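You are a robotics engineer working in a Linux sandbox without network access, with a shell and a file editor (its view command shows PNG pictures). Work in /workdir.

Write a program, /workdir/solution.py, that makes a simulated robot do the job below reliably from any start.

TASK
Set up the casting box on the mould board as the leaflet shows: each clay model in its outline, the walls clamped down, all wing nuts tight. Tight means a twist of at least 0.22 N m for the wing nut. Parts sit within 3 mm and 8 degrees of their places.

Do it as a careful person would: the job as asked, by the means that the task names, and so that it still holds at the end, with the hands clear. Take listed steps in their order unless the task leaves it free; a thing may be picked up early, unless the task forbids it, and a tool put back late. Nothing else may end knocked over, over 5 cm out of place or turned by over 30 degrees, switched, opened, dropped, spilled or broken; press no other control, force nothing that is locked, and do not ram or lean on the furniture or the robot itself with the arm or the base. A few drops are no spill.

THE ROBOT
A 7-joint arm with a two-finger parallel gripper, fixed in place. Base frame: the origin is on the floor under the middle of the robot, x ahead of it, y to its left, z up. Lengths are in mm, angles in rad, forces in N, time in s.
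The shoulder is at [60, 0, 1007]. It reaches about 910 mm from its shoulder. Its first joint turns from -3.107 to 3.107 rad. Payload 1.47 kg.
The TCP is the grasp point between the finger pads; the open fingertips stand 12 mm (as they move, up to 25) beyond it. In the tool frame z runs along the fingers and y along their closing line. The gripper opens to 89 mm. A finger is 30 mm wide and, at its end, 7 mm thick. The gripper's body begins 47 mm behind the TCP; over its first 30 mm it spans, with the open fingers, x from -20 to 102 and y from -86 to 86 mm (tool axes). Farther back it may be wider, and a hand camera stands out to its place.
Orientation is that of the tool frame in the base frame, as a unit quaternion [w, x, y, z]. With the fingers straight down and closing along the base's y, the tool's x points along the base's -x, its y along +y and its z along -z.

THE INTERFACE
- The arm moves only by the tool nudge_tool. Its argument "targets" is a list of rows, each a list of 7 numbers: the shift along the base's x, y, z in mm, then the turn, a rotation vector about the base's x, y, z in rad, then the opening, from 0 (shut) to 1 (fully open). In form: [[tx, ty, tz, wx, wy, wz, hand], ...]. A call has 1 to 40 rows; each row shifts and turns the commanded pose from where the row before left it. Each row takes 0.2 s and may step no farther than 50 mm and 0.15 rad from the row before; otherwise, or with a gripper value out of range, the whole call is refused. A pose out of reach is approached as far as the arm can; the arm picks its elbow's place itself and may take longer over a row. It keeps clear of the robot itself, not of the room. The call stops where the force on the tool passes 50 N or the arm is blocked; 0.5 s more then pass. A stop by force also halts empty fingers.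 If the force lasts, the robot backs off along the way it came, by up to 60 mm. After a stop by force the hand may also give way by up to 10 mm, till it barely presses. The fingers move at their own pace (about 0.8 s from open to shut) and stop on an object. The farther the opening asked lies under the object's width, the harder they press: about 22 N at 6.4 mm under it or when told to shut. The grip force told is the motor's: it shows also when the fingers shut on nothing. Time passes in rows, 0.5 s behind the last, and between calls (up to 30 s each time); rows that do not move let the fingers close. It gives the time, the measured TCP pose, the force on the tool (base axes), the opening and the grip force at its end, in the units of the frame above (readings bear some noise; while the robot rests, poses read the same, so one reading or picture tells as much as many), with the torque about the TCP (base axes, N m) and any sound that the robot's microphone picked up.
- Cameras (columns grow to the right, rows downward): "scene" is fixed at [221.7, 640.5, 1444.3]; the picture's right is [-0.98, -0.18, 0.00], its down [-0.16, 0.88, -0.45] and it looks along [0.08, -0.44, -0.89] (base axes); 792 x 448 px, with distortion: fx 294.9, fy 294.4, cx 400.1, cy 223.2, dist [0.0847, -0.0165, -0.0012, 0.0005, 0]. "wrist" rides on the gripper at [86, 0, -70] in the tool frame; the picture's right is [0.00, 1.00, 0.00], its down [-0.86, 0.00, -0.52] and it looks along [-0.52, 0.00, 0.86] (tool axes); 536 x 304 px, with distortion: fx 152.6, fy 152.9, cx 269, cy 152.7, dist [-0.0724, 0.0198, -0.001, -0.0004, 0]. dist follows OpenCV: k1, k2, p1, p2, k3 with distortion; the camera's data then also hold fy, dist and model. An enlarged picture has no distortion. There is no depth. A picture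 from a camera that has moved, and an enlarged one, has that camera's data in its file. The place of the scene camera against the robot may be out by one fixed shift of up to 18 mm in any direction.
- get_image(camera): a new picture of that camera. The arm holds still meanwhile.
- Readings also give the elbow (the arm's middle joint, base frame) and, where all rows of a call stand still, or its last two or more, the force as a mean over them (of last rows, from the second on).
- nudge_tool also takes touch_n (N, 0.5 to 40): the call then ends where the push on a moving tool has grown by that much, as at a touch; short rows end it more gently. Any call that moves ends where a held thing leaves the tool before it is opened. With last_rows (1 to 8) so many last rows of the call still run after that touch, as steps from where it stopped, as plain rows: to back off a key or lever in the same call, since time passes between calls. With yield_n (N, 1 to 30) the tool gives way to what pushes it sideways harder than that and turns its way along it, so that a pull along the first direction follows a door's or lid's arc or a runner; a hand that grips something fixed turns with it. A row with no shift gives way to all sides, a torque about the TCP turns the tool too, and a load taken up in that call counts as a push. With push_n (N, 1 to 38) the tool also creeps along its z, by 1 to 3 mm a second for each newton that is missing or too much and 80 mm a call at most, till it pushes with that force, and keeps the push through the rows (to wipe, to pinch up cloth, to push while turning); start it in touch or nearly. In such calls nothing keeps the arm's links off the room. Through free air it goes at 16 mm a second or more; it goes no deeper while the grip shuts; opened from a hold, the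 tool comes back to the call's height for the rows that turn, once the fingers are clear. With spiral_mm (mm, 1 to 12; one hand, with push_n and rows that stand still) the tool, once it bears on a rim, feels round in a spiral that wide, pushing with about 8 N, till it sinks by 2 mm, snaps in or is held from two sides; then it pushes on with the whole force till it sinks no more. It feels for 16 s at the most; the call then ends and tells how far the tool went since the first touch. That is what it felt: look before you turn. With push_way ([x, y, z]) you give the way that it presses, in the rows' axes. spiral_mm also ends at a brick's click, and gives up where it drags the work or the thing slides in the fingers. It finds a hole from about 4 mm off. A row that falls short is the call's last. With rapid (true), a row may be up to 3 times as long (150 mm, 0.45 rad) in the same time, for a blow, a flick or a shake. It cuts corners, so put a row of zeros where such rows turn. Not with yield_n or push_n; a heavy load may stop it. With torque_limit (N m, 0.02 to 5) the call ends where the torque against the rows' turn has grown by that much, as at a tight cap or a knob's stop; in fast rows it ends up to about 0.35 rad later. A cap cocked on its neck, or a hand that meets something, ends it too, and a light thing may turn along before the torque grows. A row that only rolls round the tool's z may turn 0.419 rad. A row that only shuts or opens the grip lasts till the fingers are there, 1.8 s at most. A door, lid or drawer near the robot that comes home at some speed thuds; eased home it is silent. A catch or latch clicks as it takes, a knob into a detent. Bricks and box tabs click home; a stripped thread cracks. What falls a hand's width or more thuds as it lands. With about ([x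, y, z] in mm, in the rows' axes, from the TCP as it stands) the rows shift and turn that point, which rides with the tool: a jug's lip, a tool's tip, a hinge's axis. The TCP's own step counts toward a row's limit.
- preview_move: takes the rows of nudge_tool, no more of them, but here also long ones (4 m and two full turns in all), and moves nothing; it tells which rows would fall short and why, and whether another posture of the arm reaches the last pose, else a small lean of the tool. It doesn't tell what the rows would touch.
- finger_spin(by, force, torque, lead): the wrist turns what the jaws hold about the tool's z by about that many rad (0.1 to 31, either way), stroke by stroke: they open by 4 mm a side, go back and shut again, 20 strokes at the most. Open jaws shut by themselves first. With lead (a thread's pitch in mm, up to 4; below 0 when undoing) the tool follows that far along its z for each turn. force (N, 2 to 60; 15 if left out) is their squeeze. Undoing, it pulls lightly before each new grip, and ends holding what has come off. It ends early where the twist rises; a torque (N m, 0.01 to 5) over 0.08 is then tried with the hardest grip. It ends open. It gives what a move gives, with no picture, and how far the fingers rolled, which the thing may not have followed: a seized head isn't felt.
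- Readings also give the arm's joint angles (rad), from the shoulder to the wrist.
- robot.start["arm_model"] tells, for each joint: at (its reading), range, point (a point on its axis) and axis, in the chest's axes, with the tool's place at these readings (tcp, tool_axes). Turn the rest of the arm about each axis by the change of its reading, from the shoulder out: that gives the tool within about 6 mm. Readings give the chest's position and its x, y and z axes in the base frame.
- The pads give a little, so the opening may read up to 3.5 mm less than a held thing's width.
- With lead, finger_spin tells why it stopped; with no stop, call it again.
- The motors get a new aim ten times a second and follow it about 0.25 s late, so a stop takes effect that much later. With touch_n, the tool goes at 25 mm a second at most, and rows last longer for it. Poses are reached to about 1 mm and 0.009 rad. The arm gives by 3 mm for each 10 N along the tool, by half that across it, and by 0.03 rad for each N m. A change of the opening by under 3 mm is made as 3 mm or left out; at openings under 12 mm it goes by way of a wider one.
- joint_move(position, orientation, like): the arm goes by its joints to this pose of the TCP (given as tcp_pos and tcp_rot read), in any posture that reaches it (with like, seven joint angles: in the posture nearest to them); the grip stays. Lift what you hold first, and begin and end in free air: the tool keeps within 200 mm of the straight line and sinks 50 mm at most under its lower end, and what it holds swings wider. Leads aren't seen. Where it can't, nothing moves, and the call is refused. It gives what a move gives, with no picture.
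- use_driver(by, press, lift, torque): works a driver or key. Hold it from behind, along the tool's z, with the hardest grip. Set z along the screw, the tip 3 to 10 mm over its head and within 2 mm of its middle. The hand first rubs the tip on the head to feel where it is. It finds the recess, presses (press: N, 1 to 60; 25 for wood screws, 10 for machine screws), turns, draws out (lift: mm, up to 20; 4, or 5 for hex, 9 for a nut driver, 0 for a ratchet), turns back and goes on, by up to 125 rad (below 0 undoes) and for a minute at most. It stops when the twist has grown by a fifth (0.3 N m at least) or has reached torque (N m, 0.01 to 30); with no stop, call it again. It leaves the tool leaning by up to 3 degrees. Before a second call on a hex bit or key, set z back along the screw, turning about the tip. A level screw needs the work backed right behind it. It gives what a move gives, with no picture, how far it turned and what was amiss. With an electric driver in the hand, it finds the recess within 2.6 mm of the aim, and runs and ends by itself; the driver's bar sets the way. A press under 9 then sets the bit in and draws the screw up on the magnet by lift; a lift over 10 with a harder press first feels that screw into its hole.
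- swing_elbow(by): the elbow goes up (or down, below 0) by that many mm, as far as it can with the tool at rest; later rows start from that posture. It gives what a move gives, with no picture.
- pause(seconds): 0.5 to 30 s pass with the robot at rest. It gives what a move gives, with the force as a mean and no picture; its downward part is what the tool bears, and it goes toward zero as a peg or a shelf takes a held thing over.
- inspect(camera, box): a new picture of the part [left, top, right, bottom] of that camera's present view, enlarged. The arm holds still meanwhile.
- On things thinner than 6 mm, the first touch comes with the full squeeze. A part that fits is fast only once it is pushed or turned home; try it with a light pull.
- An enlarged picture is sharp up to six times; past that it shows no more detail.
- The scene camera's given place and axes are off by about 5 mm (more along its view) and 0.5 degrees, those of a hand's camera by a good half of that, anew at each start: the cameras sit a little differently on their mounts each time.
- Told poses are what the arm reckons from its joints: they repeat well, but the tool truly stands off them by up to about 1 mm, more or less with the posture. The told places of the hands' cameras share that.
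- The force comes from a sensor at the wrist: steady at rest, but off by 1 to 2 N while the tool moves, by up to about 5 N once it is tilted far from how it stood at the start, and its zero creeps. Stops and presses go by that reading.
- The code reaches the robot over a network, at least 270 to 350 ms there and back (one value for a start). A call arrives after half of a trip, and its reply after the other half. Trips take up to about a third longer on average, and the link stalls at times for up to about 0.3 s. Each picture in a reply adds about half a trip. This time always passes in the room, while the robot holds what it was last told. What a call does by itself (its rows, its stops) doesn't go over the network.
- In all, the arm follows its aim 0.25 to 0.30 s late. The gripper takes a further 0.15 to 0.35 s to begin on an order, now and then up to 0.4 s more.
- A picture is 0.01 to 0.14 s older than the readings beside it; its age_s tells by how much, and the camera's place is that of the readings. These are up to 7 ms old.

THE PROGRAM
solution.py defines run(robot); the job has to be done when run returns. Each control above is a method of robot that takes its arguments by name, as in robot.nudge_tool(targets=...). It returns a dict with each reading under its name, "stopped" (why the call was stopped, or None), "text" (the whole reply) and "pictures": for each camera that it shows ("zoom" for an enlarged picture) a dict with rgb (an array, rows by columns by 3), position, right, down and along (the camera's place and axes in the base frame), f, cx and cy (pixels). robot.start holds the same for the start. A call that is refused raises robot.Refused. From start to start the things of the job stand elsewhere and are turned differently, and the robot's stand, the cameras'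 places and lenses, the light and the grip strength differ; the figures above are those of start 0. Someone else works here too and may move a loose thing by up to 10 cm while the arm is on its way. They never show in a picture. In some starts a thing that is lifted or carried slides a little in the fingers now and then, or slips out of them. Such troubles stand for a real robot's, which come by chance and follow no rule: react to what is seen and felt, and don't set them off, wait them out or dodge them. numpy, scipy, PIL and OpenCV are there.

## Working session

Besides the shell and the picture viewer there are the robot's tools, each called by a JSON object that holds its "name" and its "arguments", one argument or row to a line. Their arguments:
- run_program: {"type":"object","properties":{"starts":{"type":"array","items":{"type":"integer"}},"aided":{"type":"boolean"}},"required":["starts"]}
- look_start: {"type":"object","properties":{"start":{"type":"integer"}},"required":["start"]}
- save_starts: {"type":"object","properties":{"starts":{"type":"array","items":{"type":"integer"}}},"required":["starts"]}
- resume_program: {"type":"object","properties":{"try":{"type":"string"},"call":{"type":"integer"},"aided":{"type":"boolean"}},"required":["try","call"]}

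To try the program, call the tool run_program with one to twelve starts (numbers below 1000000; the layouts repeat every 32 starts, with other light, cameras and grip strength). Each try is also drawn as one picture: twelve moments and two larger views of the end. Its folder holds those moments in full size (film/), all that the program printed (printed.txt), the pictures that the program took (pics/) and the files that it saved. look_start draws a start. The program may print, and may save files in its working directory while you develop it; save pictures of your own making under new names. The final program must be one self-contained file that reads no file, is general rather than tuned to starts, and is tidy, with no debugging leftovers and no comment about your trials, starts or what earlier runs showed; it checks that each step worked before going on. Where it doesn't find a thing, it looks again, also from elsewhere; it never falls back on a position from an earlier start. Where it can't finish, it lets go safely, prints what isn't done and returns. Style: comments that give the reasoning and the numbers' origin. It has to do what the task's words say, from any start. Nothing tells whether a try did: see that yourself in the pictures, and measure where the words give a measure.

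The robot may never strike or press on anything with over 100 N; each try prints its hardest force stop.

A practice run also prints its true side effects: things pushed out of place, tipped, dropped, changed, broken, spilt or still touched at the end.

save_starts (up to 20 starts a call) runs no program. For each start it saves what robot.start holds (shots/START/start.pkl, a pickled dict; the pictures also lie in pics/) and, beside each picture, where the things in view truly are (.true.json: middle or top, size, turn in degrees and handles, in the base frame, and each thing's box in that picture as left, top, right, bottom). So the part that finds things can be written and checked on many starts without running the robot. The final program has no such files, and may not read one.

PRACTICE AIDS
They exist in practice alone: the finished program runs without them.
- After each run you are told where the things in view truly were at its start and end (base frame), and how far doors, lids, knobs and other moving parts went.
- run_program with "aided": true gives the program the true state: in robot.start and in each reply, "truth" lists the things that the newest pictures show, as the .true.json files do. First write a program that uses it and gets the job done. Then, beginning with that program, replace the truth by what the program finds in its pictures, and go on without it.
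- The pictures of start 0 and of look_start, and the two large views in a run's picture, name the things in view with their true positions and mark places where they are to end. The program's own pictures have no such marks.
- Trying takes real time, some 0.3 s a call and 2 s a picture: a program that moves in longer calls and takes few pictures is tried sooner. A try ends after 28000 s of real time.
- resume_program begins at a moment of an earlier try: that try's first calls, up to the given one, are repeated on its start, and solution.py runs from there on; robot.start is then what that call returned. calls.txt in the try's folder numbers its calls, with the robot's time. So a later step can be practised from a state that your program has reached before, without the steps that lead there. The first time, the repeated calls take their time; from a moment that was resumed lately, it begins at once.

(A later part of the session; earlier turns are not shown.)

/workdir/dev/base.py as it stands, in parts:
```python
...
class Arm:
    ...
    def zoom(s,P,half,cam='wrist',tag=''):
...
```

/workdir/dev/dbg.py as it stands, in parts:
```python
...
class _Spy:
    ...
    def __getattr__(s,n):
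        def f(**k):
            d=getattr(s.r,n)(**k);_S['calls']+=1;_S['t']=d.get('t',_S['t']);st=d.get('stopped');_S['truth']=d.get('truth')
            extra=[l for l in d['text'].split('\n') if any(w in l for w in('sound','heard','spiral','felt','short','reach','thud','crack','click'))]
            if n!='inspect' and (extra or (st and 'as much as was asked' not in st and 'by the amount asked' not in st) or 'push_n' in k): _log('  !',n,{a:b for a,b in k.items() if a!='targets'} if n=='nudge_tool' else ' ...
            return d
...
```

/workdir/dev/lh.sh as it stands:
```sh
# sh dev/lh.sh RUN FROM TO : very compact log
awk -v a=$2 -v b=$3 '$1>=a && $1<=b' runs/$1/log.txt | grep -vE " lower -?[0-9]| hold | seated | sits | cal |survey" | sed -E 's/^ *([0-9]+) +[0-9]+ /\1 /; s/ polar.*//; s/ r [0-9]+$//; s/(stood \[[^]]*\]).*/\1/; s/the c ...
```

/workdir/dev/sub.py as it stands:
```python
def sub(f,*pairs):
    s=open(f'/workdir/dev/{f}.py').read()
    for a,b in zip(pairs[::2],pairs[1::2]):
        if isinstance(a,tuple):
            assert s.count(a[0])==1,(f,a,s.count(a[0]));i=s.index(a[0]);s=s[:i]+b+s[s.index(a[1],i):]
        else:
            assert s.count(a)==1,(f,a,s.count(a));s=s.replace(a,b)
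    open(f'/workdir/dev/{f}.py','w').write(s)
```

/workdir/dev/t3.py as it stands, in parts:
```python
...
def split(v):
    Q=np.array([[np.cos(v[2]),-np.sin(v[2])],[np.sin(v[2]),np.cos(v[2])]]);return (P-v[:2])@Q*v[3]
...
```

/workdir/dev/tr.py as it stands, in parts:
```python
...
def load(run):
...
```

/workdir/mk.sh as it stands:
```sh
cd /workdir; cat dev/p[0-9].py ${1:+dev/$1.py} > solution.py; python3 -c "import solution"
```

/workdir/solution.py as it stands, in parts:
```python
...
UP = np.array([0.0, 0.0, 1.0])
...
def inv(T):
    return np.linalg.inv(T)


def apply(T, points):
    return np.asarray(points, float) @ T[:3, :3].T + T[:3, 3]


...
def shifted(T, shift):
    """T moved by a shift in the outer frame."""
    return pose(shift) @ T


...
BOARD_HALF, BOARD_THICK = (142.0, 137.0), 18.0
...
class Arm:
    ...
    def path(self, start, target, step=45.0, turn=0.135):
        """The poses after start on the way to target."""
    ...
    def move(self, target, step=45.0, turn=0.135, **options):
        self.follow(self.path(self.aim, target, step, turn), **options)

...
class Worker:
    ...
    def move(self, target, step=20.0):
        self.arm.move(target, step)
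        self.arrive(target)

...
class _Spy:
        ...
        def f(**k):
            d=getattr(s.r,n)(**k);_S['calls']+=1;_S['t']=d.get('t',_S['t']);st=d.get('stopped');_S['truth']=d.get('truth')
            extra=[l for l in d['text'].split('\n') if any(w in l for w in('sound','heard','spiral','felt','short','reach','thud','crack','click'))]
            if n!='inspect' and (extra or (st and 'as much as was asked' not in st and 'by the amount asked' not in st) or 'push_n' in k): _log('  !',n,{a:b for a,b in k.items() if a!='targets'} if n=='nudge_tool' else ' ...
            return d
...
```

```bash
cd /workdir; cat > /tmp/e4.py <<'E'
import sys;sys.path.insert(0,'dev')
from sub import sub
sub('p8','''            arm.move(shifted(tipped, lift + UP * 70), 20)
''','''            arm.move(shifted(tipped, lift + UP * (0 if self.held else 70)), 20)
''')
E
python3 /tmp/e4.py; sh mk.sh dbg; python3 - <<'E'
import pickle,numpy as np
from solution import *
for r in ('052_start22','052_start24','052_start25'):
    s=pickle.load(open(f'runs/{r}/trace.pkl','rb'))['states']['survey'];g=s['ground']
    p=apply(inv(s['B']),np.c_[g,np.zeros(len(g))])[:,:2]
    print(r,p.min(0),p.max(0));print([(k,apply(inv(s['B']),T[:3,3])[:2].round().tolist()) for k,T,_ in s['things'] if k in('nut','washer')])
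print(BOARD_HALF)
E
grep -n "def stand_up" -A48 dev/p8.py
```

```text
052_start22 [-605. -205.] [605. 490.]
[('nut', [370.0, -172.0]), ('nut', [452.0, 132.0]), ('nut', [215.0, -118.0]), ('nut', [157.0, -70.0]), ('washer', [209.0, 29.0]), ('washer', [129.0, -177.0]), ('washer', [329.0, 50.0]), ('washer', [76.0, 164.0])]
052_start24 [-605. -205.] [610. 490.]
[('nut', [414.0, 143.0]), ('nut', [243.0, -36.0]), ('nut', [213.0, 201.0]), ('nut', [274.0, 86.0]), ('washer', [52.0, 220.0]), ('washer', [272.0, -94.0]), ('washer', [267.0, 252.0]), ('washer', [340.0, -106.0])]
052_start25 [-605. -205.] [605. 495.]
[('nut', [396.0, 256.0]), ('nut', [300.0, -9.0]), ('nut', [-81.0, 183.0]), ('nut', [277.0, 45.0]), ('washer', [281.0, 190.0]), ('washer', [427.0, 71.0]), ('washer', [200.0, 108.0]), ('washer', [475.0, 106.0])]
(142.0, 137.0)
299:    def stand_up(self, thing, grasp):
300-        """Tips a lying thing onto its foot: the hand leans over, in the arm's own plane, and lets it go on the table.
301-
302-        The hand can't lean far enough for a nut whose axis dips, so that one is first laid level. A model that
303-        lies face down is first stood on its rim, where the jaws keep it from rolling while they take it anew.
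304-        A wall topples from 10 degrees on, so it is tipped to within 3 degrees of upright.
305-        """
306-        angles = [NUT_DIP] if dipping(thing) else [np.radians(87) - WALL_HEAD_START] if thing.long else TIPPINGS
307-        arm, twice, heights = self.arm, face_down(thing), self.bench.heights(10, thing)
308-        self.pick(thing, grasp)
309-
310-        def poses_at(spot):
311-            poses = [self.tool_pose(spot, 0, angle) for angle in angles] if arm.radius(spot) > 510 else []
312-            return [T for T in poses if arm.posture(T) is not None]    # nearer in, the elbow would fold up
313-
314-        def swing_lift(T):    # the hand leans over as low as it can, so that a thing which slips doesn't bounce away
315-            swing = [T] + arm.path(T, self.tool_pose(T[:3, 3], 0))
316-            return UP * ((40 if thing.long else 15) - min(heights.room(self.moving_points(P)) for P in swing))
317-
318-        tipped = self.go_to_spot(poses_at, lambda T: self.tool_pose(T[:3, 3] + swing_lift(T), 0))
319-        lift = swing_lift(tipped)
320-        if abs(arm.joints[2]) > 0.1:
321-            self.rise(50 * arm.joints[2] ** 2)    # by the arm's model, the tool sags that much as the elbow swings
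322-            arm.straighten(arm.aim)
323-        try:
324-            self.move(shifted(tipped, lift))
325-            self.move(shifted(tipped, UP * 12))
326-            if twice:
327-                self.put_down(tipped, 2, 5)
328-                grasp = tipping_grasps(thing)[0]
329-                grasp.least = MODEL_THICK    # it may have rolled a little
330-                self.move(grasp.T)
331-                self.lift(thing, grasp)
332-                tipped = self.grounded(tipped)
333-                self.move(shifted(tipped, UP * 20))
334-            self.put_down(tipped, min(7.5, (grasp.gap - grasp.width) / 2) if thing.long else 7.5, 0)
335-            if thing.long:    # a finger has to come out of the slot without rising against its end
336-                tipped = shifted(arm.aim, -20 * arm.aim[:3, 2] * (1, 1, 0.3))
337-                self.move(tipped, 5)
338-        finally:
339-            arm.move(shifted(tipped, lift + UP * (0 if self.held else 70)), 20)
340-            arm.move(self.tool_pose(arm.aim[:3, 3], 0))
341-
342-    def measure_hold(self):
343-        """Finds how the held thing really sits in the jaws."""
344-        thing, tool = self.held, self.arm.T
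345-        shape, axes, expected = thing.shape, tool[:3, :3], tool @ self.hold
346-        picture = self.look(box(shape.vertices, expected, 14))
347-        # The jaws square and centre a flat-sided thing; the rest is as the grasp left it.
```

{"name": "run_program", "arguments": {
  "starts": [22,23,54]
}}

```text
start 22: the program ran to its end; ended at 2412 s after 977 calls; force stops 0; side effects: none; picture: runs/053_start22/film.png
truly, at the start (base frame, mm): owl model middle [629.0, -25.0, 749.0], turned -156.0 degrees; bear model middle [787.0, 168.0, 749.0], turned 56.0 degrees; pig model middle [884.0, 59.0, 748.0], turned -35.0 degrees; paw model middle [707.0, 185.0, 748.0], turned 177.0 degrees; heart model middle [825.0, -140.0, 748.0], turned 75.0 degrees; leaf model middle [737.0, -107.0, 748.0], turned -107.0 degrees; long mould wall middle [236.0, 384.0, 772.0], turned -34.0 degrees; short mould wall middle [184.0, 308.0, 772.0], turned -34.0 degrees; clamp bar middle [342.0, 513.0, 746.0], turned -43.0 degrees; long mould wall middle [262.0, 422.0, 772.0], turned -34.0 degrees; short mould wall middle [210.0, 346.0, 772.0], turned -34.0 degrees; clamp bar middle [336.0, 604.0, 746.0], turned 134.0 degrees; thick washer middle [756.0, 8.0, 744.0], turned -108.0 degrees; thick washer middle [657.0, 267.0, 744.0], turned -84.0 degrees; thick washer middle [655.0, 77.0, 744.0], turned 55.0 degrees; thick washer middle [453.0, -11.0, 744.0], turned 50.0 degrees
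truly, at the end (base frame, mm): owl model middle [469.0, 270.0, 767.0], turned -45.0 degrees; bear model middle [511.0, 228.0, 767.0], turned -45.0 degrees; pig model middle [554.0, 185.0, 766.0], turned -45.0 degrees; paw model middle [424.0, 225.0, 766.0], turned -45.0 degrees; heart model middle [464.0, 181.0, 766.0], turned -46.0 degrees; leaf model middle [508.0, 141.0, 766.0], turned -45.0 degrees; long mould wall middle [437.0, 154.0, 778.0], turned 135.0 degrees; short mould wall middle [418.0, 276.0, 778.0], turned -135.0 degrees; clamp bar middle [559.0, 135.0, 810.0], turned -135.0 degrees; long mould wall middle [540.0, 256.0, 778.0], turned 135.0 degrees; short mould wall middle [559.0, 135.0, 778.0], turned -135.0 degrees; clamp bar middle [418.0, 276.0, 810.0], turned 45.0 degrees; thick washer middle [476.0, 51.0, 820.0], turned -114.0 degrees; thick washer middle [501.0, 360.0, 820.0], turned 96.0 degrees; thick washer middle [335.0, 192.0, 820.0], turned 62.0 degrees; wing nut middle [334.0, 192.0, 834.0], turned -6.0 degrees
Trying again: the bar slipped out of the fingers.
Trying again: a finger met something on the way down to the bar.
Trying again: the nut slipped out of the fingers.
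Trying again: the nut has turned in the fingers.
Trying again: the nut has turned in the fingers.
Trying again: the nut slipped out of the fingers.
The casting box is set up and clamped.

start 23: the program ran to its end; ended at 2107 s after 834 calls; force stops 0; side effects: none; picture: runs/053_start23/film.png
truly, at the start (base frame, mm): owl model middle [565.0, -40.0, 749.0], turned -77.0 degrees; bear model middle [855.0, 180.0, 749.0], turned 129.0 degrees; pig model middle [504.0, 66.0, 748.0], turned 9.0 degrees; paw model middle [247.0, 166.0, 748.0], turned 167.0 degrees; heart model middle [754.0, 17.0, 748.0], turned -16.0 degrees; leaf model middle [715.0, 140.0, 748.0], turned 139.0 degrees; long mould wall middle [151.0, 486.0, 772.0], turned -47.0 degrees; short mould wall middle [84.0, 423.0, 772.0], turned -47.0 degrees; clamp bar middle [192.0, 618.0, 746.0], turned -42.0 degrees; long mould wall middle [184.0, 517.0, 772.0], turned -47.0 degrees; short mould wall middle [117.0, 454.0, 772.0], turned -47.0 degrees; clamp bar middle [288.0, 651.0, 746.0], turned -61.0 degrees; thick washer middle [584.0, 350.0, 744.0], turned 76.0 degrees; thick washer middle [406.0, 64.0, 744.0], turned -31.0 degrees; thick washer middle [573.0, 194.0, 744.0], turned 137.0 degrees; thick washer middle [649.0, -103.0, 744.0], turned -49.0 degrees
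truly, at the end (base frame, mm): owl model middle [362.0, 376.0, 767.0], turned -45.0 degrees; bear model middle [405.0, 334.0, 767.0], turned -45.0 degrees; pig model middle [448.0, 292.0, 766.0], turned -45.0 degrees; paw model middle [317.0, 331.0, 766.0], turned -45.0 degrees; heart model middle [359.0, 288.0, 766.0], turned -45.0 degrees; leaf model middle [403.0, 246.0, 766.0], turned 135.0 degrees; long mould wall middle [331.0, 260.0, 778.0], turned 135.0 degrees; short mould wall middle [312.0, 382.0, 778.0], turned -135.0 degrees; clamp bar middle [311.0, 381.0, 810.0], turned -135.0 degrees; long mould wall middle [433.0, 362.0, 778.0], turned 135.0 degrees; short mould wall middle [453.0, 240.0, 778.0], turned -135.0 degrees; clamp bar middle [453.0, 240.0, 810.0], turned -135.0 degrees; thick washer middle [536.0, 324.0, 820.0], turned -144.0 degrees; thick washer middle [369.0, 157.0, 820.0], turned 27.0 degrees; wing nut middle [369.0, 157.0, 834.0], turned 19.0 degrees; wing nut middle [394.0, 465.0, 834.0], turned -169.0 degrees
Trying again: the jaws shut to 0 mm, the bear measures 46.
Trying again: the nut has turned in the fingers.
Trying again: the nut slipped out of the fingers.
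The casting box is set up and clamped.

start 54: the program ran to its end; ended at 2187 s after 897 calls; force stops 0; side effects: none; picture: runs/053_start54/film.png
truly, at the start (base frame, mm): owl model middle [629.0, -25.0, 749.0], turned -156.0 degrees; bear model middle [787.0, 168.0, 749.0], turned 56.0 degrees; pig model middle [884.0, 59.0, 748.0], turned -35.0 degrees; paw model middle [707.0, 185.0, 748.0], turned 177.0 degrees; heart model middle [825.0, -140.0, 748.0], turned 75.0 degrees; leaf model middle [737.0, -107.0, 748.0], turned -107.0 degrees; long mould wall middle [236.0, 384.0, 772.0], turned -34.0 degrees; short mould wall middle [184.0, 308.0, 772.0], turned -34.0 degrees; clamp bar middle [342.0, 513.0, 746.0], turned -43.0 degrees; long mould wall middle [262.0, 422.0, 772.0], turned -34.0 degrees; short mould wall middle [210.0, 346.0, 772.0], turned -34.0 degrees; clamp bar middle [336.0, 604.0, 746.0], turned 134.0 degrees; thick washer middle [756.0, 8.0, 744.0], turned -108.0 degrees; thick washer middle [657.0, 267.0, 744.0], turned -84.0 degrees; thick washer middle [655.0, 77.0, 744.0], turned 55.0 degrees; thick washer middle [453.0, -11.0, 744.0], turned 50.0 degrees
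truly, at the end (base frame, mm): owl model middle [468.0, 271.0, 767.0], turned -45.0 degrees; bear model middle [511.0, 229.0, 767.0], turned -45.0 degrees; pig model middle [553.0, 186.0, 766.0], turned -45.0 degrees; paw model middle [423.0, 225.0, 766.0], turned -45.0 degrees; heart model middle [465.0, 182.0, 766.0], turned -45.0 degrees; leaf model middle [508.0, 140.0, 766.0], turned -45.0 degrees; long mould wall middle [437.0, 154.0, 778.0], turned 135.0 degrees; short mould wall middle [418.0, 276.0, 778.0], turned -135.0 degrees; clamp bar middle [558.0, 135.0, 810.0], turned -135.0 degrees; long mould wall middle [539.0, 256.0, 778.0], turned 135.0 degrees; short mould wall middle [559.0, 135.0, 778.0], turned -135.0 degrees; clamp bar middle [418.0, 276.0, 810.0], turned 45.0 degrees; thick washer middle [476.0, 52.0, 820.0], turned -115.0 degrees; thick washer middle [501.0, 359.0, 820.0], turned 91.0 degrees; thick washer middle [642.0, 219.0, 820.0], turned 59.0 degrees; thick washer middle [334.0, 193.0, 820.0], turned 61.0 degrees
The casting box is set up and clamped.
```

```bash
cd /workdir; for r in 053_start22 053_start23; do echo == $r; grep -B3 -A3 -E "FAILED" runs/$r/log.txt | grep -vE " lower -?[0-9]| seated | sits |examine" | sed -E 's/the commanded pose is now the measured one//; s/nudge_tool//; s/ +/ /g' | cut -c1-150; done; grep -h -E "drawn|stood" runs/053_start54/log.txt | cut -c1-110
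```

```text
== 053_start22
 242 600 == installed short wall
 245 605 locate bar True [341.6 513. 746.3] moved 0.2 lean 0 merit [1.14, 0.72] r 585
 250 618 ! {} stopped in row 5: the held thing left the tool; [] gap 0.0 F [0.1, -0.5, -0.1]
 251 620 FAILED the bar slipped out of the fingers
 261 640 locate bar True [340.9 512.8 746.3] moved 1.2 lean 0 merit [1.37, 1.36] r 585
 265 653 review True
 268 662 lower(pick) 8.9
 268 662 FAILED a finger met something on the way down to the bar
 273 672 locate bar True [300.6 565. 746.3] moved 52.9 lean 0 merit [1.22, 1.14] r 614
 277 680 review True
 277 680 shove bar False [300.6 565. 746.3]
--
 409 1004 locate nut True [639.8 -29.2 750.8] moved 1.7 lean 0 merit [1.16, 0.47] r 580
 414 1017 pick nut w 16.0 gap 16.8 play 7.0 polar [-1.31, -0.0, 0.0] J3 0.22
 415 1020 ! {} stopped in row 7: the held thing left the tool; [] gap 0.0 F [0.2, 0.1, 0.0]
 416 1021 FAILED the nut slipped out of the fingers
 426 1040 locate nut True [671.9 44.8 750.8] moved 41.6 lean 0 merit [1.16, 1.14] r 613
 429 1051 review True
--
 486 1222 aside [580.3 -0.1 826.2]
 489 1226 locate nut True [579.8 0.5 748.3] moved 0.1 lean 90 merit [1.2, 0.85] r 520
 494 1240 pick nut w 41.5 gap 40.6 play 7.0 polar [-1.82, -0.0, -0.0] J3 0.21
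 500 1256 FAILED the nut has turned in the fingers
 503 1263 FAILED the nut has turned in the fingers
 508 1275 aside [639.5 -29.2 824.7]
 510 1277 locate nut True [596.6 -27. 750.8] moved 20.5 lean 0 merit [1.05, 0.67] r 537
--
 563 1431 locate nut True [ 637. -174.8 748.3] moved 0.5 lean 90 merit [1.17, 0.95] r 603
 568 1444 pick nut w 41.5 gap 41.0 play 7.0 polar [-0.63, -0.0, 0.0] J3 0.10
 570 1449 ! {} stopped in row 7: the held thing left the tool; [] gap 25.4 F [-0.2, -0.3, 0.0]
 571 1450 FAILED the nut slipped out of the fingers
 583 1475 locate nut True [ 691.7 -130.5 748.3] moved 13.1 lean 90 merit [1.19, 1.14] r 645
 586 1487 review True
== 053_start23
 46 121 == installed owl
 48 126 locate bear True [854.7 179.4 746.2] moved 0.3 lean 0 merit [1.33, 1.33] r 815
 54 142 FAILED the jaws shut to 0 mm, the bear measures 46
 64 159 locate bear True [802.4 130.1 746.2] moved 71.8 lean 0 merit [1.27, 1.25] r 754
 67 170 review True
--
 307 771 aside [527.7 436.2 825.4]
 309 774 locate nut True [528.4 435.9 748.2] moved 1.1 lean 90 merit [1.17, 0.95] r 640
 314 787 pick nut w 41.5 gap 40.7 play 7.0 polar [0.95, 0.0, 0.0] J3 -0.08
 320 807 FAILED the nut has turned in the fingers
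 323 814 FAILED the nut slipped out of the fingers
 333 832 locate nut True [539.7 87.9 750.7] moved 14.9 lean 0 merit [1.04, 1.03] r 488
 336 844 review True
  83  218  drawn pig False True [792.1  50.8 746.2] [ 0.1  0.9 -0.   1.3  0.   0.7  1.6]
 356  873  stood [641.1 -29.3 750.7] [-0.1  0.5  0.   1.7 -0.   0.9  0. ]
 430 1081  stood [641.2 -29.  750.7] [-0.   0.5 -0.   1.7  0.   1.  -0. ]
 491 1255  stood [ 711.9 -131.8  750.7] [-0.2  0.8 -0.   1.2  0.   1.1 -0. ]
 547 1423  drawn nut True True [798.3 -21.1 748.2] [-0.   1.  -0.   1.2  0.   0.6  1.5]
 574 1496  stood [715.1 -99.4 750.7] [-0.1  0.8 -0.1  1.2  0.   1.1 -0. ]
```

```bash
cd /workdir; awk '$1>=494 && $1<=510' runs/053_start22/log.txt | cut -c1-220; sed -n 494,508p runs/053_start22/calls.txt | awk '{printf "%s %s %s; ", $1,$2,$4}'; echo; awk '$1>=314 && $1<=324' runs/053_start23/log.txt | cut -c1-220; sed -n 314,324p runs/053_start23/calls.txt | awk '{printf "%s %s %s; ", $1,$2,$4}'; echo; grep -B4 -A4 "has turned" runs/052_start25/log.txt | cut -c1-200; echo; awk '$1>=48 && $1<=64' runs/053_start23/log.txt | cut -c1-200;  awk '$1>=261 && $1<=273' runs/053_start22/log.txt | cut -c1-160; grep -c "nut has turned" runs/04[0-9]*/log.txt runs/05*/log.txt | grep -v ":0"; grep -h stood runs/04[0-9]*/log.txt runs/05*/log.txt | wc -l
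```

```text
 494 1240 pick nut w 41.5 gap 40.6 play 7.0 polar [-1.82, -0.0, -0.0] J3 0.21
 500 1256   FAILED the nut has turned in the fingers
 503 1263   FAILED the nut has turned in the fingers
 506 1271   lower 24.9 True err [0.24, 0.16, -0.06]
 508 1275  aside [639.5 -29.2 824.7]
 510 1277 locate nut True [596.6 -27.  750.8] moved 20.5 lean 0 merit [1.05, 0.67] r 537
494 1240.1 nudge_tool; 495 1245.6 nudge_tool; 496 1247.0 nudge_tool; 497 1248.3 joint_move; 498 1251.9 nudge_tool; 499 1253.3 nudge_tool; 500 1256.3 nudge_tool; 501 1257.8 nudge_tool; 502 1261.6 nudge_tool; 503 1263.1 nudge_tool; 504 1264.5 nudge_tool; 505 1266.5 nudge_tool; 506 1271.2 nudge_tool; 507 1272.9 nudge_tool; 508 1274.8 nudge_tool; 
 314  787 pick nut w 41.5 gap 40.7 play 7.0 polar [0.95, 0.0, 0.0] J3 -0.08
 320  807   FAILED the nut has turned in the fingers
 323  814   FAILED the nut slipped out of the fingers
314 787.4 nudge_tool; 315 796.0 nudge_tool; 316 797.5 nudge_tool; 317 798.8 joint_move; 318 802.7 nudge_tool; 319 804.2 nudge_tool; 320 807.2 nudge_tool; 321 808.6 nudge_tool; 322 812.5 nudge_tool; 323 814.0 nudge_tool; 324 815.7 nudge_tool; 
 322  804  aside [588.2 323.8 825.7]
 324  810 locate nut True [587.5 322.6 748.2] moved 1.3 lean 90 merit [1.26, 0.86] r 618
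 329  825 pick nut w 41.5 gap 40.8 play 7.0 polar [1.9, 0.0, 0.0] J3 0.10
 334  841   ! nudge_tool {'touch_n': 2.5} stopped in row 12: the held thing left the tool; the commanded pose is now the measured one [] gap 3.6 F [1.1, -0.8, 2.0]
 335  842   FAILED the nut has turned in the fingers
 340  859   lower 24.9 True err [0.33, 0.51, -0.02]
 342  862  aside [597.3  54.5 825.2]
 344  866 locate nut True [572.3  83.7 750.7] moved 16.7 lean 0 merit [1.13, 0.52] r 519
 347  873  review True

  48  126 locate bear True [854.7 179.4 746.2] moved 0.3 lean 0 merit [1.33, 1.33] r 815
  54  142   FAILED the jaws shut to 0 mm, the bear measures 46
  64  159   examine [802. 130. 746.] True sups ['0.36/177', '0.94/180', '0.33/4', '0.94/0', '0.32/4', '0.94/0', '0.33/177', '0.94/180'] cov 0.79
  64  159 locate bear True [802.4 130.1 746.2] moved 71.8 lean 0 merit [1.27, 1.25] r 754
 261  640   examine [341. 513. 746.] True sups ['0.90/180', '0.90/180', '0.91/0', '0.91/0', '0.67/179', '0.67/179', '0.58/1', '0.58/1', '0.72/180', '0.72/180', 
 261  640 locate bar True [340.9 512.8 746.3] moved 1.2 lean 0 merit [1.37, 1.36] r 585
 265  653  review True
 268  662   lower(pick) 8.9
 268  662   FAILED a finger met something on the way down to the bar
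 273  672 locate bar True [300.6 565.  746.3] moved 52.9 lean 0 merit [1.22, 1.14] r 614
runs/040_start79/log.txt:1
runs/041_start71/log.txt:1
runs/041_start82/log.txt:1
runs/043_start98/log.txt:1
runs/047_start107/log.txt:2
runs/047_start110/log.txt:4
runs/050_start112/log.txt:3
runs/052_start25/log.txt:1
runs/053_start22/log.txt:2
runs/053_start23/log.txt:1
189
```

```bash
cd /workdir; mkdir -p dev/bak8; cp dev/p?.py dev/bak8/; sh mk.sh; wc -l solution.py; awk 'length>120' solution.py; grep -n -i -E "dbg|debug|trace|truth|open\(|imwrite|pickle" solution.py; python3 -m pyflakes solution.py 2>/dev/null; md5sum solution.py
```

```text
2407 solution.py
32289f207d8c4b5765e83123ce980925  solution.py
```

{"name": "run_program", "arguments": {
  "starts": [26,27,28,29,30,31]
}}

```text
start 26: the program ran to its end; ended at 1957 s after 762 calls; force stops 0; side effects: none; picture: runs/054_start26/film.png
truly, at the start (base frame, mm): owl model middle [470.0, -571.0, 749.0], turned 99.0 degrees; bear model middle [458.0, -429.0, 749.0], turned 73.0 degrees; pig model middle [293.0, -317.0, 748.0], turned -94.0 degrees; paw model middle [481.0, -278.0, 748.0], turned 3.0 degrees; heart model middle [613.0, -135.0, 748.0], turned -115.0 degrees; leaf model middle [526.0, -390.0, 748.0], turned 123.0 degrees; long mould wall middle [382.0, 255.0, 772.0], turned -97.0 degrees; short mould wall middle [291.0, 267.0, 772.0], turned -97.0 degrees; clamp bar middle [526.0, 249.0, 746.0], turned -96.0 degrees; long mould wall middle [427.0, 250.0, 772.0], turned -97.0 degrees; short mould wall middle [336.0, 261.0, 772.0], turned -97.0 degrees; clamp bar middle [648.0, 174.0, 746.0], turned -107.0 degrees; thick washer middle [648.0, -9.0, 744.0], turned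 91.0 degrees; thick washer middle [552.0, -464.0, 744.0], turned 71.0 degrees; thick washer middle [288.0, -387.0, 744.0], turned 32.0 degrees; thick washer middle [598.0, -309.0, 744.0], turned -177.0 degrees
truly, at the end (base frame, mm): owl model middle [473.0, 10.0, 767.0], turned -90.0 degrees; bear model middle [473.0, -50.0, 767.0], turned -90.0 degrees; pig model middle [472.0, -110.0, 766.0], turned -90.0 degrees; paw model middle [409.0, 10.0, 766.0], turned -91.0 degrees; heart model middle [407.0, -50.0, 766.0], turned -90.0 degrees; leaf model middle [408.0, -110.0, 766.0], turned 89.0 degrees; long mould wall middle [369.0, -50.0, 778.0], turned 90.0 degrees; short mould wall middle [441.0, 50.0, 778.0], turned -180.0 degrees; clamp bar middle [441.0, 50.0, 810.0], turned -180.0 degrees; long mould wall middle [512.0, -49.0, 778.0], turned 90.0 degrees; short mould wall middle [440.0, -150.0, 778.0], turned -180.0 degrees; clamp bar middle [440.0, -150.0, 810.0], turned -180.0 degrees; thick washer middle [559.0, 50.0, 820.0], turned 132.0 degrees; thick washer middle [322.0, -150.0, 820.0], turned 122.0 degrees; thick washer middle [323.0, 49.0, 820.0], turned 114.0 degrees; wing nut middle [322.0, 50.0, 834.0], turned -4.0 degrees
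Trying again: the nut slipped out of the fingers.
The casting box is set up and clamped.

start 27: the program ran to its end; ended at 2138 s after 846 calls; force stops 0; side effects: none; picture: runs/054_start27/film.png
truly, at the start (base frame, mm): owl model middle [518.0, -458.0, 749.0], turned -163.0 degrees; bear model middle [356.0, -331.0, 749.0], turned 102.0 degrees; pig model middle [510.0, -538.0, 748.0], turned 155.0 degrees; paw model middle [392.0, -579.0, 748.0], turned 94.0 degrees; heart model middle [416.0, -413.0, 748.0], turned 13.0 degrees; leaf model middle [332.0, -467.0, 748.0], turned 105.0 degrees; long mould wall middle [370.0, 211.0, 772.0], turned -91.0 degrees; short mould wall middle [278.0, 212.0, 772.0], turned -91.0 degrees; clamp bar middle [614.0, 45.0, 746.0], turned -93.0 degrees; long mould wall middle [416.0, 210.0, 772.0], turned -91.0 degrees; short mould wall middle [324.0, 212.0, 772.0], turned -91.0 degrees; clamp bar middle [591.0, 347.0, 746.0], turned -51.0 degrees; thick washer middle [465.0, -263.0, 744.0], turned 47.0 degrees; thick washer middle [278.0, -412.0, 744.0], turned 142.0 degrees; thick washer middle [716.0, -469.0, 744.0], turned -170.0 degrees; thick washer middle [347.0, -402.0, 744.0], turned 102.0 degrees
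truly, at the end (base frame, mm): owl model middle [472.0, -39.0, 767.0], turned -90.0 degrees; bear model middle [473.0, -99.0, 767.0], turned -90.0 degrees; pig model middle [473.0, -160.0, 766.0], turned -90.0 degrees; paw model middle [409.0, -40.0, 766.0], turned -90.0 degrees; heart model middle [407.0, -101.0, 766.0], turned -90.0 degrees; leaf model middle [408.0, -160.0, 766.0], turned 90.0 degrees; long mould wall middle [368.0, -100.0, 778.0], turned 90.0 degrees; short mould wall middle [440.0, 0.0, 778.0], turned -180.0 degrees; clamp bar middle [440.0, -200.0, 810.0], turned -180.0 degrees; long mould wall middle [512.0, -99.0, 778.0], turned 90.0 degrees; short mould wall middle [441.0, -200.0, 778.0], turned -180.0 degrees; clamp bar middle [440.0, 0.0, 810.0], turned 0.0 degrees; thick washer middle [558.0, 0.0, 820.0], turned -177.0 degrees; thick washer middle [323.0, 0.0, 820.0], turned -91.0 degrees; thick washer middle [323.0, -200.0, 820.0], turned -172.0 degrees; thick washer middle [559.0, -199.0, 820.0], turned -161.0 degrees
Trying again: the jaws shut to 0 mm, the bear measures 46.
Trying again: there is no free way for the hand.
The casting box is set up and clamped.

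start 28: the program ran to its end; ended at 2202 s after 887 calls; force stops 0; side effects: none; picture: runs/054_start28/film.png
truly, at the start (base frame, mm): owl model middle [644.0, -44.0, 749.0], turned -177.0 degrees; bear model middle [511.0, 21.0, 749.0], turned 97.0 degrees; pig model middle [752.0, -112.0, 748.0], turned -30.0 degrees; paw model middle [302.0, 157.0, 748.0], turned -132.0 degrees; heart model middle [708.0, 174.0, 748.0], turned -152.0 degrees; leaf model middle [412.0, 64.0, 748.0], turned -126.0 degrees; long mould wall middle [184.0, 422.0, 772.0], turned -57.0 degrees; short mould wall middle [107.0, 373.0, 772.0], turned -57.0 degrees; clamp bar middle [272.0, 497.0, 746.0], turned -48.0 degrees; long mould wall middle [223.0, 447.0, 772.0], turned -57.0 degrees; short mould wall middle [146.0, 398.0, 772.0], turned -57.0 degrees; clamp bar middle [370.0, 563.0, 746.0], turned -76.0 degrees; thick washer middle [557.0, 76.0, 744.0], turned -107.0 degrees; thick washer middle [640.0, 355.0, 744.0], turned -124.0 degrees; thick washer middle [513.0, -57.0, 744.0], turned 54.0 degrees; thick washer middle [759.0, 232.0, 744.0], turned -87.0 degrees
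truly, at the end (base frame, mm): owl model middle [432.0, 306.0, 767.0], turned -45.0 degrees; bear model middle [475.0, 264.0, 767.0], turned -45.0 degrees; pig model middle [518.0, 221.0, 766.0], turned -45.0 degrees; paw model middle [388.0, 261.0, 766.0], turned -45.0 degrees; heart model middle [429.0, 217.0, 766.0], turned -45.0 degrees; leaf model middle [473.0, 176.0, 766.0], turned 135.0 degrees; long mould wall middle [402.0, 190.0, 778.0], turned 135.0 degrees; short mould wall middle [382.0, 312.0, 778.0], turned -135.0 degrees; clamp bar middle [524.0, 170.0, 810.0], turned -135.0 degrees; long mould wall middle [503.0, 292.0, 778.0], turned 135.0 degrees; short mould wall middle [523.0, 170.0, 778.0], turned -135.0 degrees; clamp bar middle [382.0, 311.0, 810.0], turned -135.0 degrees; thick washer middle [298.0, 228.0, 820.0], turned -13.0 degrees; thick washer middle [465.0, 395.0, 820.0], turned -86.0 degrees; thick washer middle [440.0, 87.0, 820.0], turned 90.0 degrees; thick washer middle [606.0, 254.0, 820.0], turned -93.0 degrees
Trying again: the jaws shut to 0 mm, the washer measures 22.
The casting box is set up and clamped.

start 29: the program ran to its end; ended at 2066 s after 843 calls; force stops 0; side effects: none; picture: runs/054_start29/film.png
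truly, at the start (base frame, mm): owl model middle [296.0, -390.0, 749.0], turned -79.0 degrees; bear model middle [587.0, -417.0, 749.0], turned 93.0 degrees; pig model middle [419.0, -399.0, 748.0], turned -40.0 degrees; paw model middle [505.0, -506.0, 748.0], turned 65.0 degrees; heart model middle [331.0, -548.0, 748.0], turned 172.0 degrees; leaf model middle [603.0, -632.0, 748.0], turned -147.0 degrees; long mould wall middle [384.0, 191.0, 772.0], turned -90.0 degrees; short mould wall middle [292.0, 191.0, 772.0], turned -90.0 degrees; clamp bar middle [507.0, 215.0, 746.0], turned 85.0 degrees; long mould wall middle [430.0, 190.0, 772.0], turned -90.0 degrees; short mould wall middle [338.0, 191.0, 772.0], turned -90.0 degrees; clamp bar middle [619.0, 149.0, 746.0], turned -67.0 degrees; thick washer middle [273.0, -104.0, 744.0], turned -74.0 degrees; thick washer middle [616.0, -289.0, 744.0], turned -40.0 degrees; thick washer middle [455.0, -580.0, 744.0], turned 53.0 degrees; thick washer middle [527.0, -650.0, 744.0], turned -143.0 degrees
truly, at the end (base frame, mm): owl model middle [473.0, -90.0, 767.0], turned -90.0 degrees; bear model middle [473.0, -150.0, 767.0], turned -90.0 degrees; pig model middle [472.0, -210.0, 766.0], turned -90.0 degrees; paw model middle [409.0, -91.0, 766.0], turned -91.0 degrees; heart model middle [406.0, -150.0, 766.0], turned -90.0 degrees; leaf model middle [408.0, -210.0, 766.0], turned -90.0 degrees; long mould wall middle [368.0, -150.0, 778.0], turned 90.0 degrees; short mould wall middle [441.0, -50.0, 778.0], turned -180.0 degrees; clamp bar middle [440.0, -50.0, 810.0], turned 0.0 degrees; long mould wall middle [512.0, -150.0, 778.0], turned 90.0 degrees; short mould wall middle [441.0, -250.0,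 778.0], turned -180.0 degrees; clamp bar middle [440.0, -251.0, 810.0], turned 0.0 degrees; thick washer middle [559.0, -51.0, 820.0], turned -42.0 degrees; thick washer middle [322.0, -50.0, 820.0], turned 46.0 degrees; thick washer middle [322.0, -250.0, 820.0], turned -175.0 degrees; wing nut middle [558.0, -250.0, 834.0], turned -31.0 degrees
Trying again: the nut slipped out of the fingers.
The casting box is set up and clamped.

start 30: the program ran to its end; ended at 2087 s after 811 calls; force stops 0; side effects: none; picture: runs/054_start30/film.png
truly, at the start (base frame, mm): owl model middle [663.0, 154.0, 749.0], turned 155.0 degrees; bear model middle [597.0, -48.0, 749.0], turned -90.0 degrees; pig model middle [843.0, 144.0, 748.0], turned 52.0 degrees; paw model middle [668.0, 389.0, 748.0], turned -161.0 degrees; heart model middle [754.0, 186.0, 748.0], turned 29.0 degrees; leaf model middle [687.0, 34.0, 748.0], turned 68.0 degrees; long mould wall middle [190.0, 537.0, 772.0], turned -42.0 degrees; short mould wall middle [128.0, 468.0, 772.0], turned -42.0 degrees; clamp bar middle [270.0, 649.0, 746.0], turned -57.0 degrees; long mould wall middle [221.0, 571.0, 772.0], turned -42.0 degrees; short mould wall middle [159.0, 503.0, 772.0], turned -42.0 degrees; clamp bar middle [388.0, 650.0, 746.0], turned 132.0 degrees; thick washer middle [349.0, 179.0, 744.0], turned 139.0 degrees; thick washer middle [748.0, 108.0, 744.0], turned 95.0 degrees; thick washer middle [782.0, 36.0, 744.0], turned 112.0 degrees; thick washer middle [845.0, 329.0, 744.0], turned 93.0 degrees
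truly, at the end (base frame, mm): owl model middle [433.0, 377.0, 767.0], turned -45.0 degrees; bear model middle [476.0, 334.0, 767.0], turned -45.0 degrees; pig model middle [517.0, 292.0, 766.0], turned -45.0 degrees; paw model middle [389.0, 332.0, 766.0], turned -45.0 degrees; heart model middle [429.0, 288.0, 766.0], turned -45.0 degrees; leaf model middle [473.0, 246.0, 766.0], turned 135.0 degrees; long mould wall middle [402.0, 261.0, 778.0], turned 135.0 degrees; short mould wall middle [382.0, 382.0, 778.0], turned -135.0 degrees; clamp bar middle [381.0, 382.0, 810.0], turned -135.0 degrees; long mould wall middle [504.0, 362.0, 778.0], turned 135.0 degrees; short mould wall middle [524.0, 241.0, 778.0], turned -135.0 degrees; clamp bar middle [524.0, 241.0, 810.0], turned -135.0 degrees; thick washer middle [299.0, 299.0, 820.0], turned 131.0 degrees; thick washer middle [440.0, 157.0, 820.0], turned 121.0 degrees; wing nut middle [465.0, 465.0, 834.0], turned 41.0 degrees; wing nut middle [607.0, 324.0, 834.0], turned 30.0 degrees
The casting box is set up and clamped.

start 31: the program ran to its end; ended at 2082 s after 827 calls; force stops 0; side effects: none; picture: runs/054_start31/film.png
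truly, at the start (base frame, mm): owl model middle [545.0, 324.0, 749.0], turned 27.0 degrees; bear model middle [657.0, 29.0, 749.0], turned 40.0 degrees; pig model middle [245.0, 197.0, 748.0], turned -151.0 degrees; paw model middle [694.0, 389.0, 748.0], turned -127.0 degrees; heart model middle [459.0, 50.0, 748.0], turned 122.0 degrees; leaf model middle [631.0, 203.0, 748.0], turned -155.0 degrees; long mould wall middle [45.0, 540.0, 772.0], turned -43.0 degrees; short mould wall middle [-17.0, 473.0, 772.0], turned -43.0 degrees; clamp bar middle [129.0, 639.0, 746.0], turned -56.0 degrees; long mould wall middle [76.0, 574.0, 772.0], turned -43.0 degrees; short mould wall middle [14.0, 506.0, 772.0], turned -43.0 degrees; clamp bar middle [162.0, 763.0, 746.0], turned 119.0 degrees; thick washer middle [436.0, 155.0, 744.0], turned 146.0 degrees; thick washer middle [561.0, 392.0, 744.0], turned 12.0 degrees; thick washer middle [740.0, 278.0, 744.0], turned 169.0 degrees; thick washer middle [381.0, 165.0, 744.0], turned -81.0 degrees
truly, at the end (base frame, mm): owl model middle [291.0, 447.0, 767.0], turned -45.0 degrees; bear model middle [334.0, 404.0, 767.0], turned -45.0 degrees; pig model middle [376.0, 363.0, 766.0], turned -45.0 degrees; paw model middle [246.0, 402.0, 766.0], turned -45.0 degrees; heart model middle [288.0, 358.0, 766.0], turned -45.0 degrees; leaf model middle [330.0, 317.0, 766.0], turned -45.0 degrees; long mould wall middle [260.0, 332.0, 778.0], turned -45.0 degrees; short mould wall middle [240.0, 453.0, 778.0], turned -135.0 degrees; clamp bar middle [381.0, 312.0, 810.0], turned -135.0 degrees; long mould wall middle [362.0, 433.0, 778.0], turned -45.0 degrees; short mould wall middle [382.0, 312.0, 778.0], turned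 -135.0 degrees; clamp bar middle [240.0, 453.0, 810.0], turned 45.0 degrees; thick washer middle [298.0, 228.0, 820.0], turned 178.0 degrees; thick washer middle [157.0, 370.0, 820.0], turned -36.0 degrees; wing nut middle [299.0, 228.0, 834.0], turned 47.0 degrees; wing nut middle [465.0, 395.0, 834.0], turned 40.0 degrees
Trying again: the jaws shut to 0 mm, the owl measures 34.
The casting box is set up and clamped.
```

```bash
cd /workdir; md5sum solution.py runs/054_start26/solution.py; python3 - <<'E'
import cv2,numpy as np
ims=[]
for s in range(26,32):
    im=cv2.imread(f'runs/054_start{s}/film.png')[618:982,640:]
    cv2.putText(im,str(s),(5,22),0,.8,(0,0,255),2);ims.append(im)
cv2.imwrite('/tmp/m.png',np.vstack([np.hstack(ims[i:i+2]) for i in (0,2,4)]))
import glob
ims=[]
for s in range(26,32):
    fs=sorted(glob.glob(f'runs/054_start{s}/pics/*zoom.png'),key=lambda f:int(f.split('/')[-1].split('_')[0]))[-5:]
    row=[cv2.resize(cv2.imread(f),(320,182)) for f in fs];cv2.putText(row[0],str(s),(5,22),0,.8,(0,255,255),2);ims.append(np.hstack(row))
cv2.imwrite('/tmp/m2.png',np.vstack(ims))
E
```

```text
32289f207d8c4b5765e83123ce980925  solution.py
32289f207d8c4b5765e83123ce980925  runs/054_start26/solution.py
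```

View /tmp/m2.png

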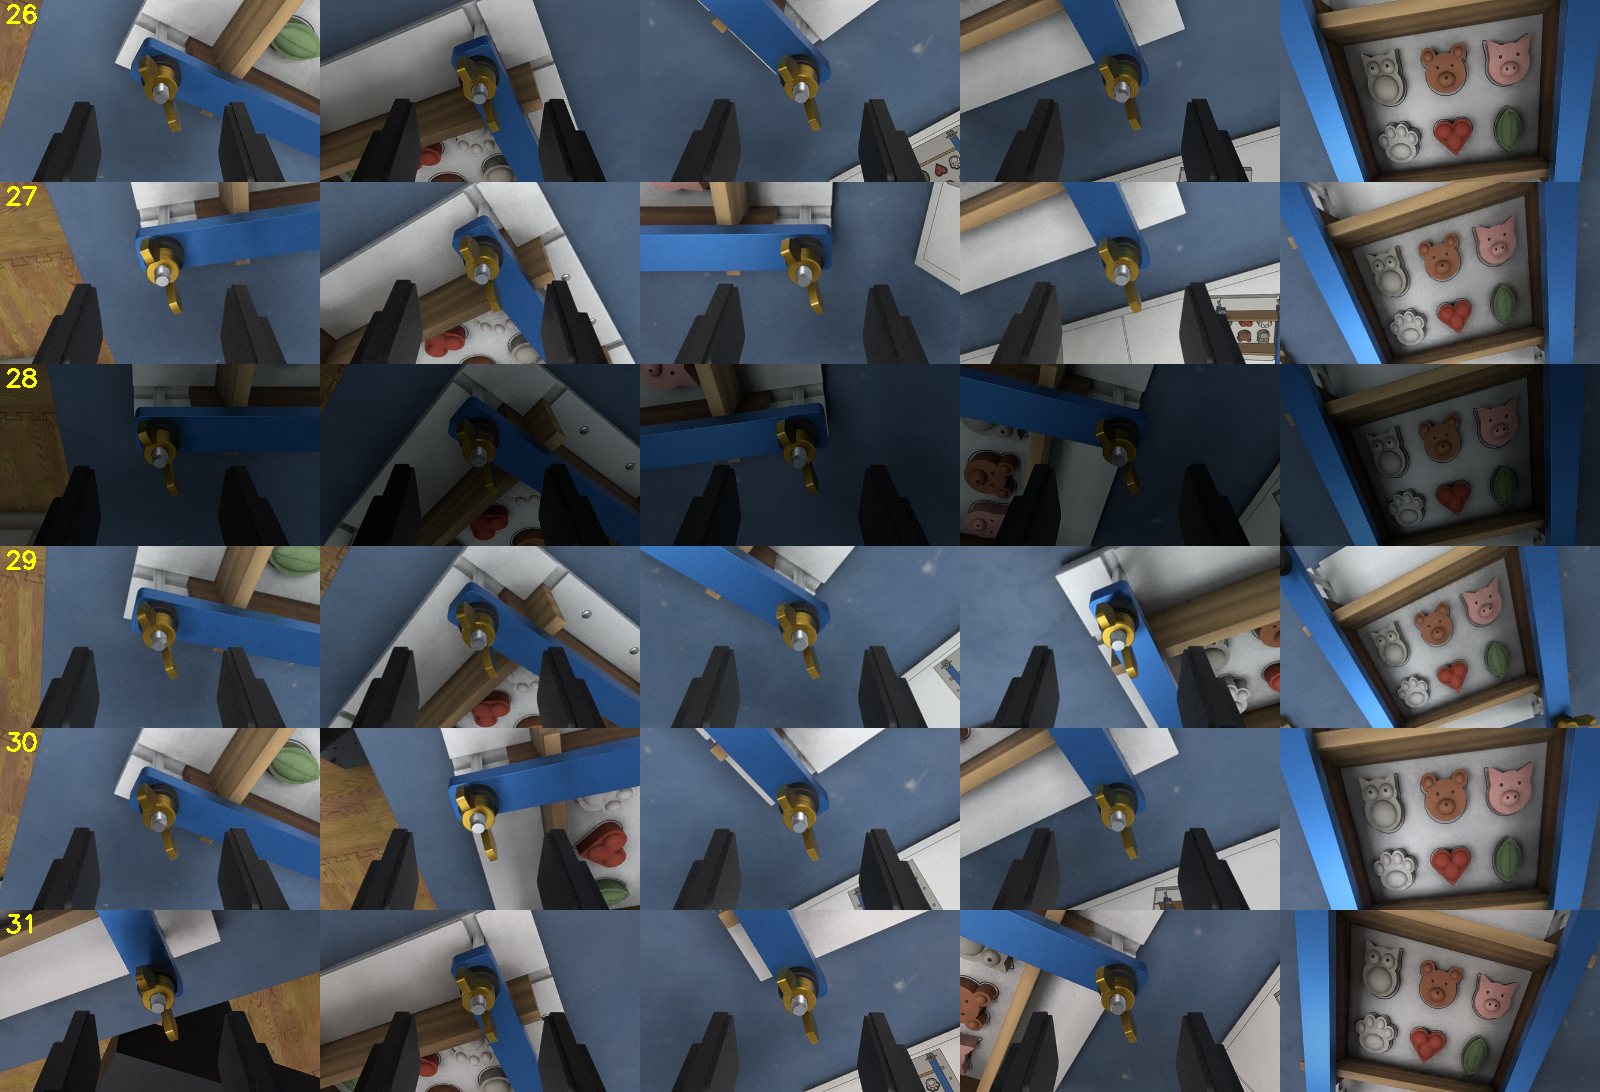

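```bash
cd /workdir; sed -n 388,412p solution.py; python3 - <<'E'
import cv2,numpy as np,glob,json
def proj(j,P):
    d=P-np.array(j['position']);return np.stack([j['cx']+j['f']*(d@j['right'])/(d@j['along']),j['cy']+j['f']*(d@j['down'])/(d@j['along'])],-1),d@j['along']
ims=[]
for s,(x,y,a) in {26:(526,-390,123),27:(332,-467,105),29:(603,-632,-147),30:(687,34,68)}.items():
    best=None
    for f in sorted(glob.glob(f'runs/054_start{s}/pics/*zoom.json')):
        n=int(f.split('/')[-1].split('_')[0])
        if n>230: continue
        j=json.load(open(f));p,z=proj(j,np.array([x,y,752.]))
        if abs(p[0]-268)<60 and abs(p[1]-152)<50 and 120<z<200 and best is None: best=(f,j)
    if not best: print(s,'none');continue
    f,j=best;u,v=np.meshgrid(np.linspace(-24,24,380),np.linspace(24,-24,380));c,sn=np.cos(np.radians(a)),np.sin(np.radians(a))
    p,_=proj(j,np.stack([x+c*u-sn*v,y+sn*u+c*v,0*u+753],-1));im=cv2.remap(cv2.imread(f.replace('json','png')),p[...,0].astype('f4'),p[...,1].astype('f4'),cv2.INTER_CUBIC)
    im=cv2.convertScaleAbs(im,alpha=130/im.mean());ims.append(np.vstack([im,im[::-1,::-1]]));print(s,f)
cv2.imwrite('/tmp/m.png',np.hstack(ims))
E
```

```text
THREAD_START = 7.7    # a nut slides down its stud until it is this far above its washer


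def leaf_outline():
    t = np.linspace(-1, 1, 25)[:-1]
    half = np.c_[12.8 * (1 - t * t) ** 0.75, 22.8 * t]
    return [np.vstack([half, -half])]


# Each model's place on the board and the convex pieces of its outline.
MODELS = {
    "owl": ((-60, 32), [oval(0, -6, 17), oval(0, 9, 16, 11)] + mirrored([(15.6, 23.6), (15.4, 11), (5.2, 18)])),
    "bear": ((0, 32), [oval(0, -3, 19, 17)] + mirrored(oval(14, 13, 7, sides=24))),
    "pig": ((60, 32), [oval(0, -2, 19, 17)] + mirrored([(19.8, 19.6), (17.4, 4), (4.3, 13)])),
    "paw": ((-60, -32), [oval(0, -6.2, 17, 14), rect(-12, 12, 0, 13)]
            + mirrored(oval(14.8, 5.6, 6.7, 7.8, 24), oval(6, 14.7, 6.2, 6.9, 24))),
    "heart": ((0, -32), [np.array([(0, -20.9), (18, -0.1), (0, 7), (-18, -0.1)])] + mirrored(oval(9.5, 7, 11))),
    "leaf": ((60, -32), leaf_outline()),
}
# Two pegs in each outline go into two holes in the model's back.
PEG_PLACES = {"owl": ((0, 10), (0, -10)), "bear": ((9, -2), (-9, -2)), "pig": ((7, 6), (-7, -7)),
              "paw": ((-7, 5), (7, -8)), "heart": ((7, 3), (-7, 3)), "leaf": ((0, 7), (0, -7))}


def wall_shape(half_length, slot, slots_up):
26 runs/054_start26/pics/136_zoom.json
27 runs/054_start27/pics/157_zoom.json
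29 runs/054_start29/pics/136_zoom.json
30 runs/054_start30/pics/150_zoom.json
```

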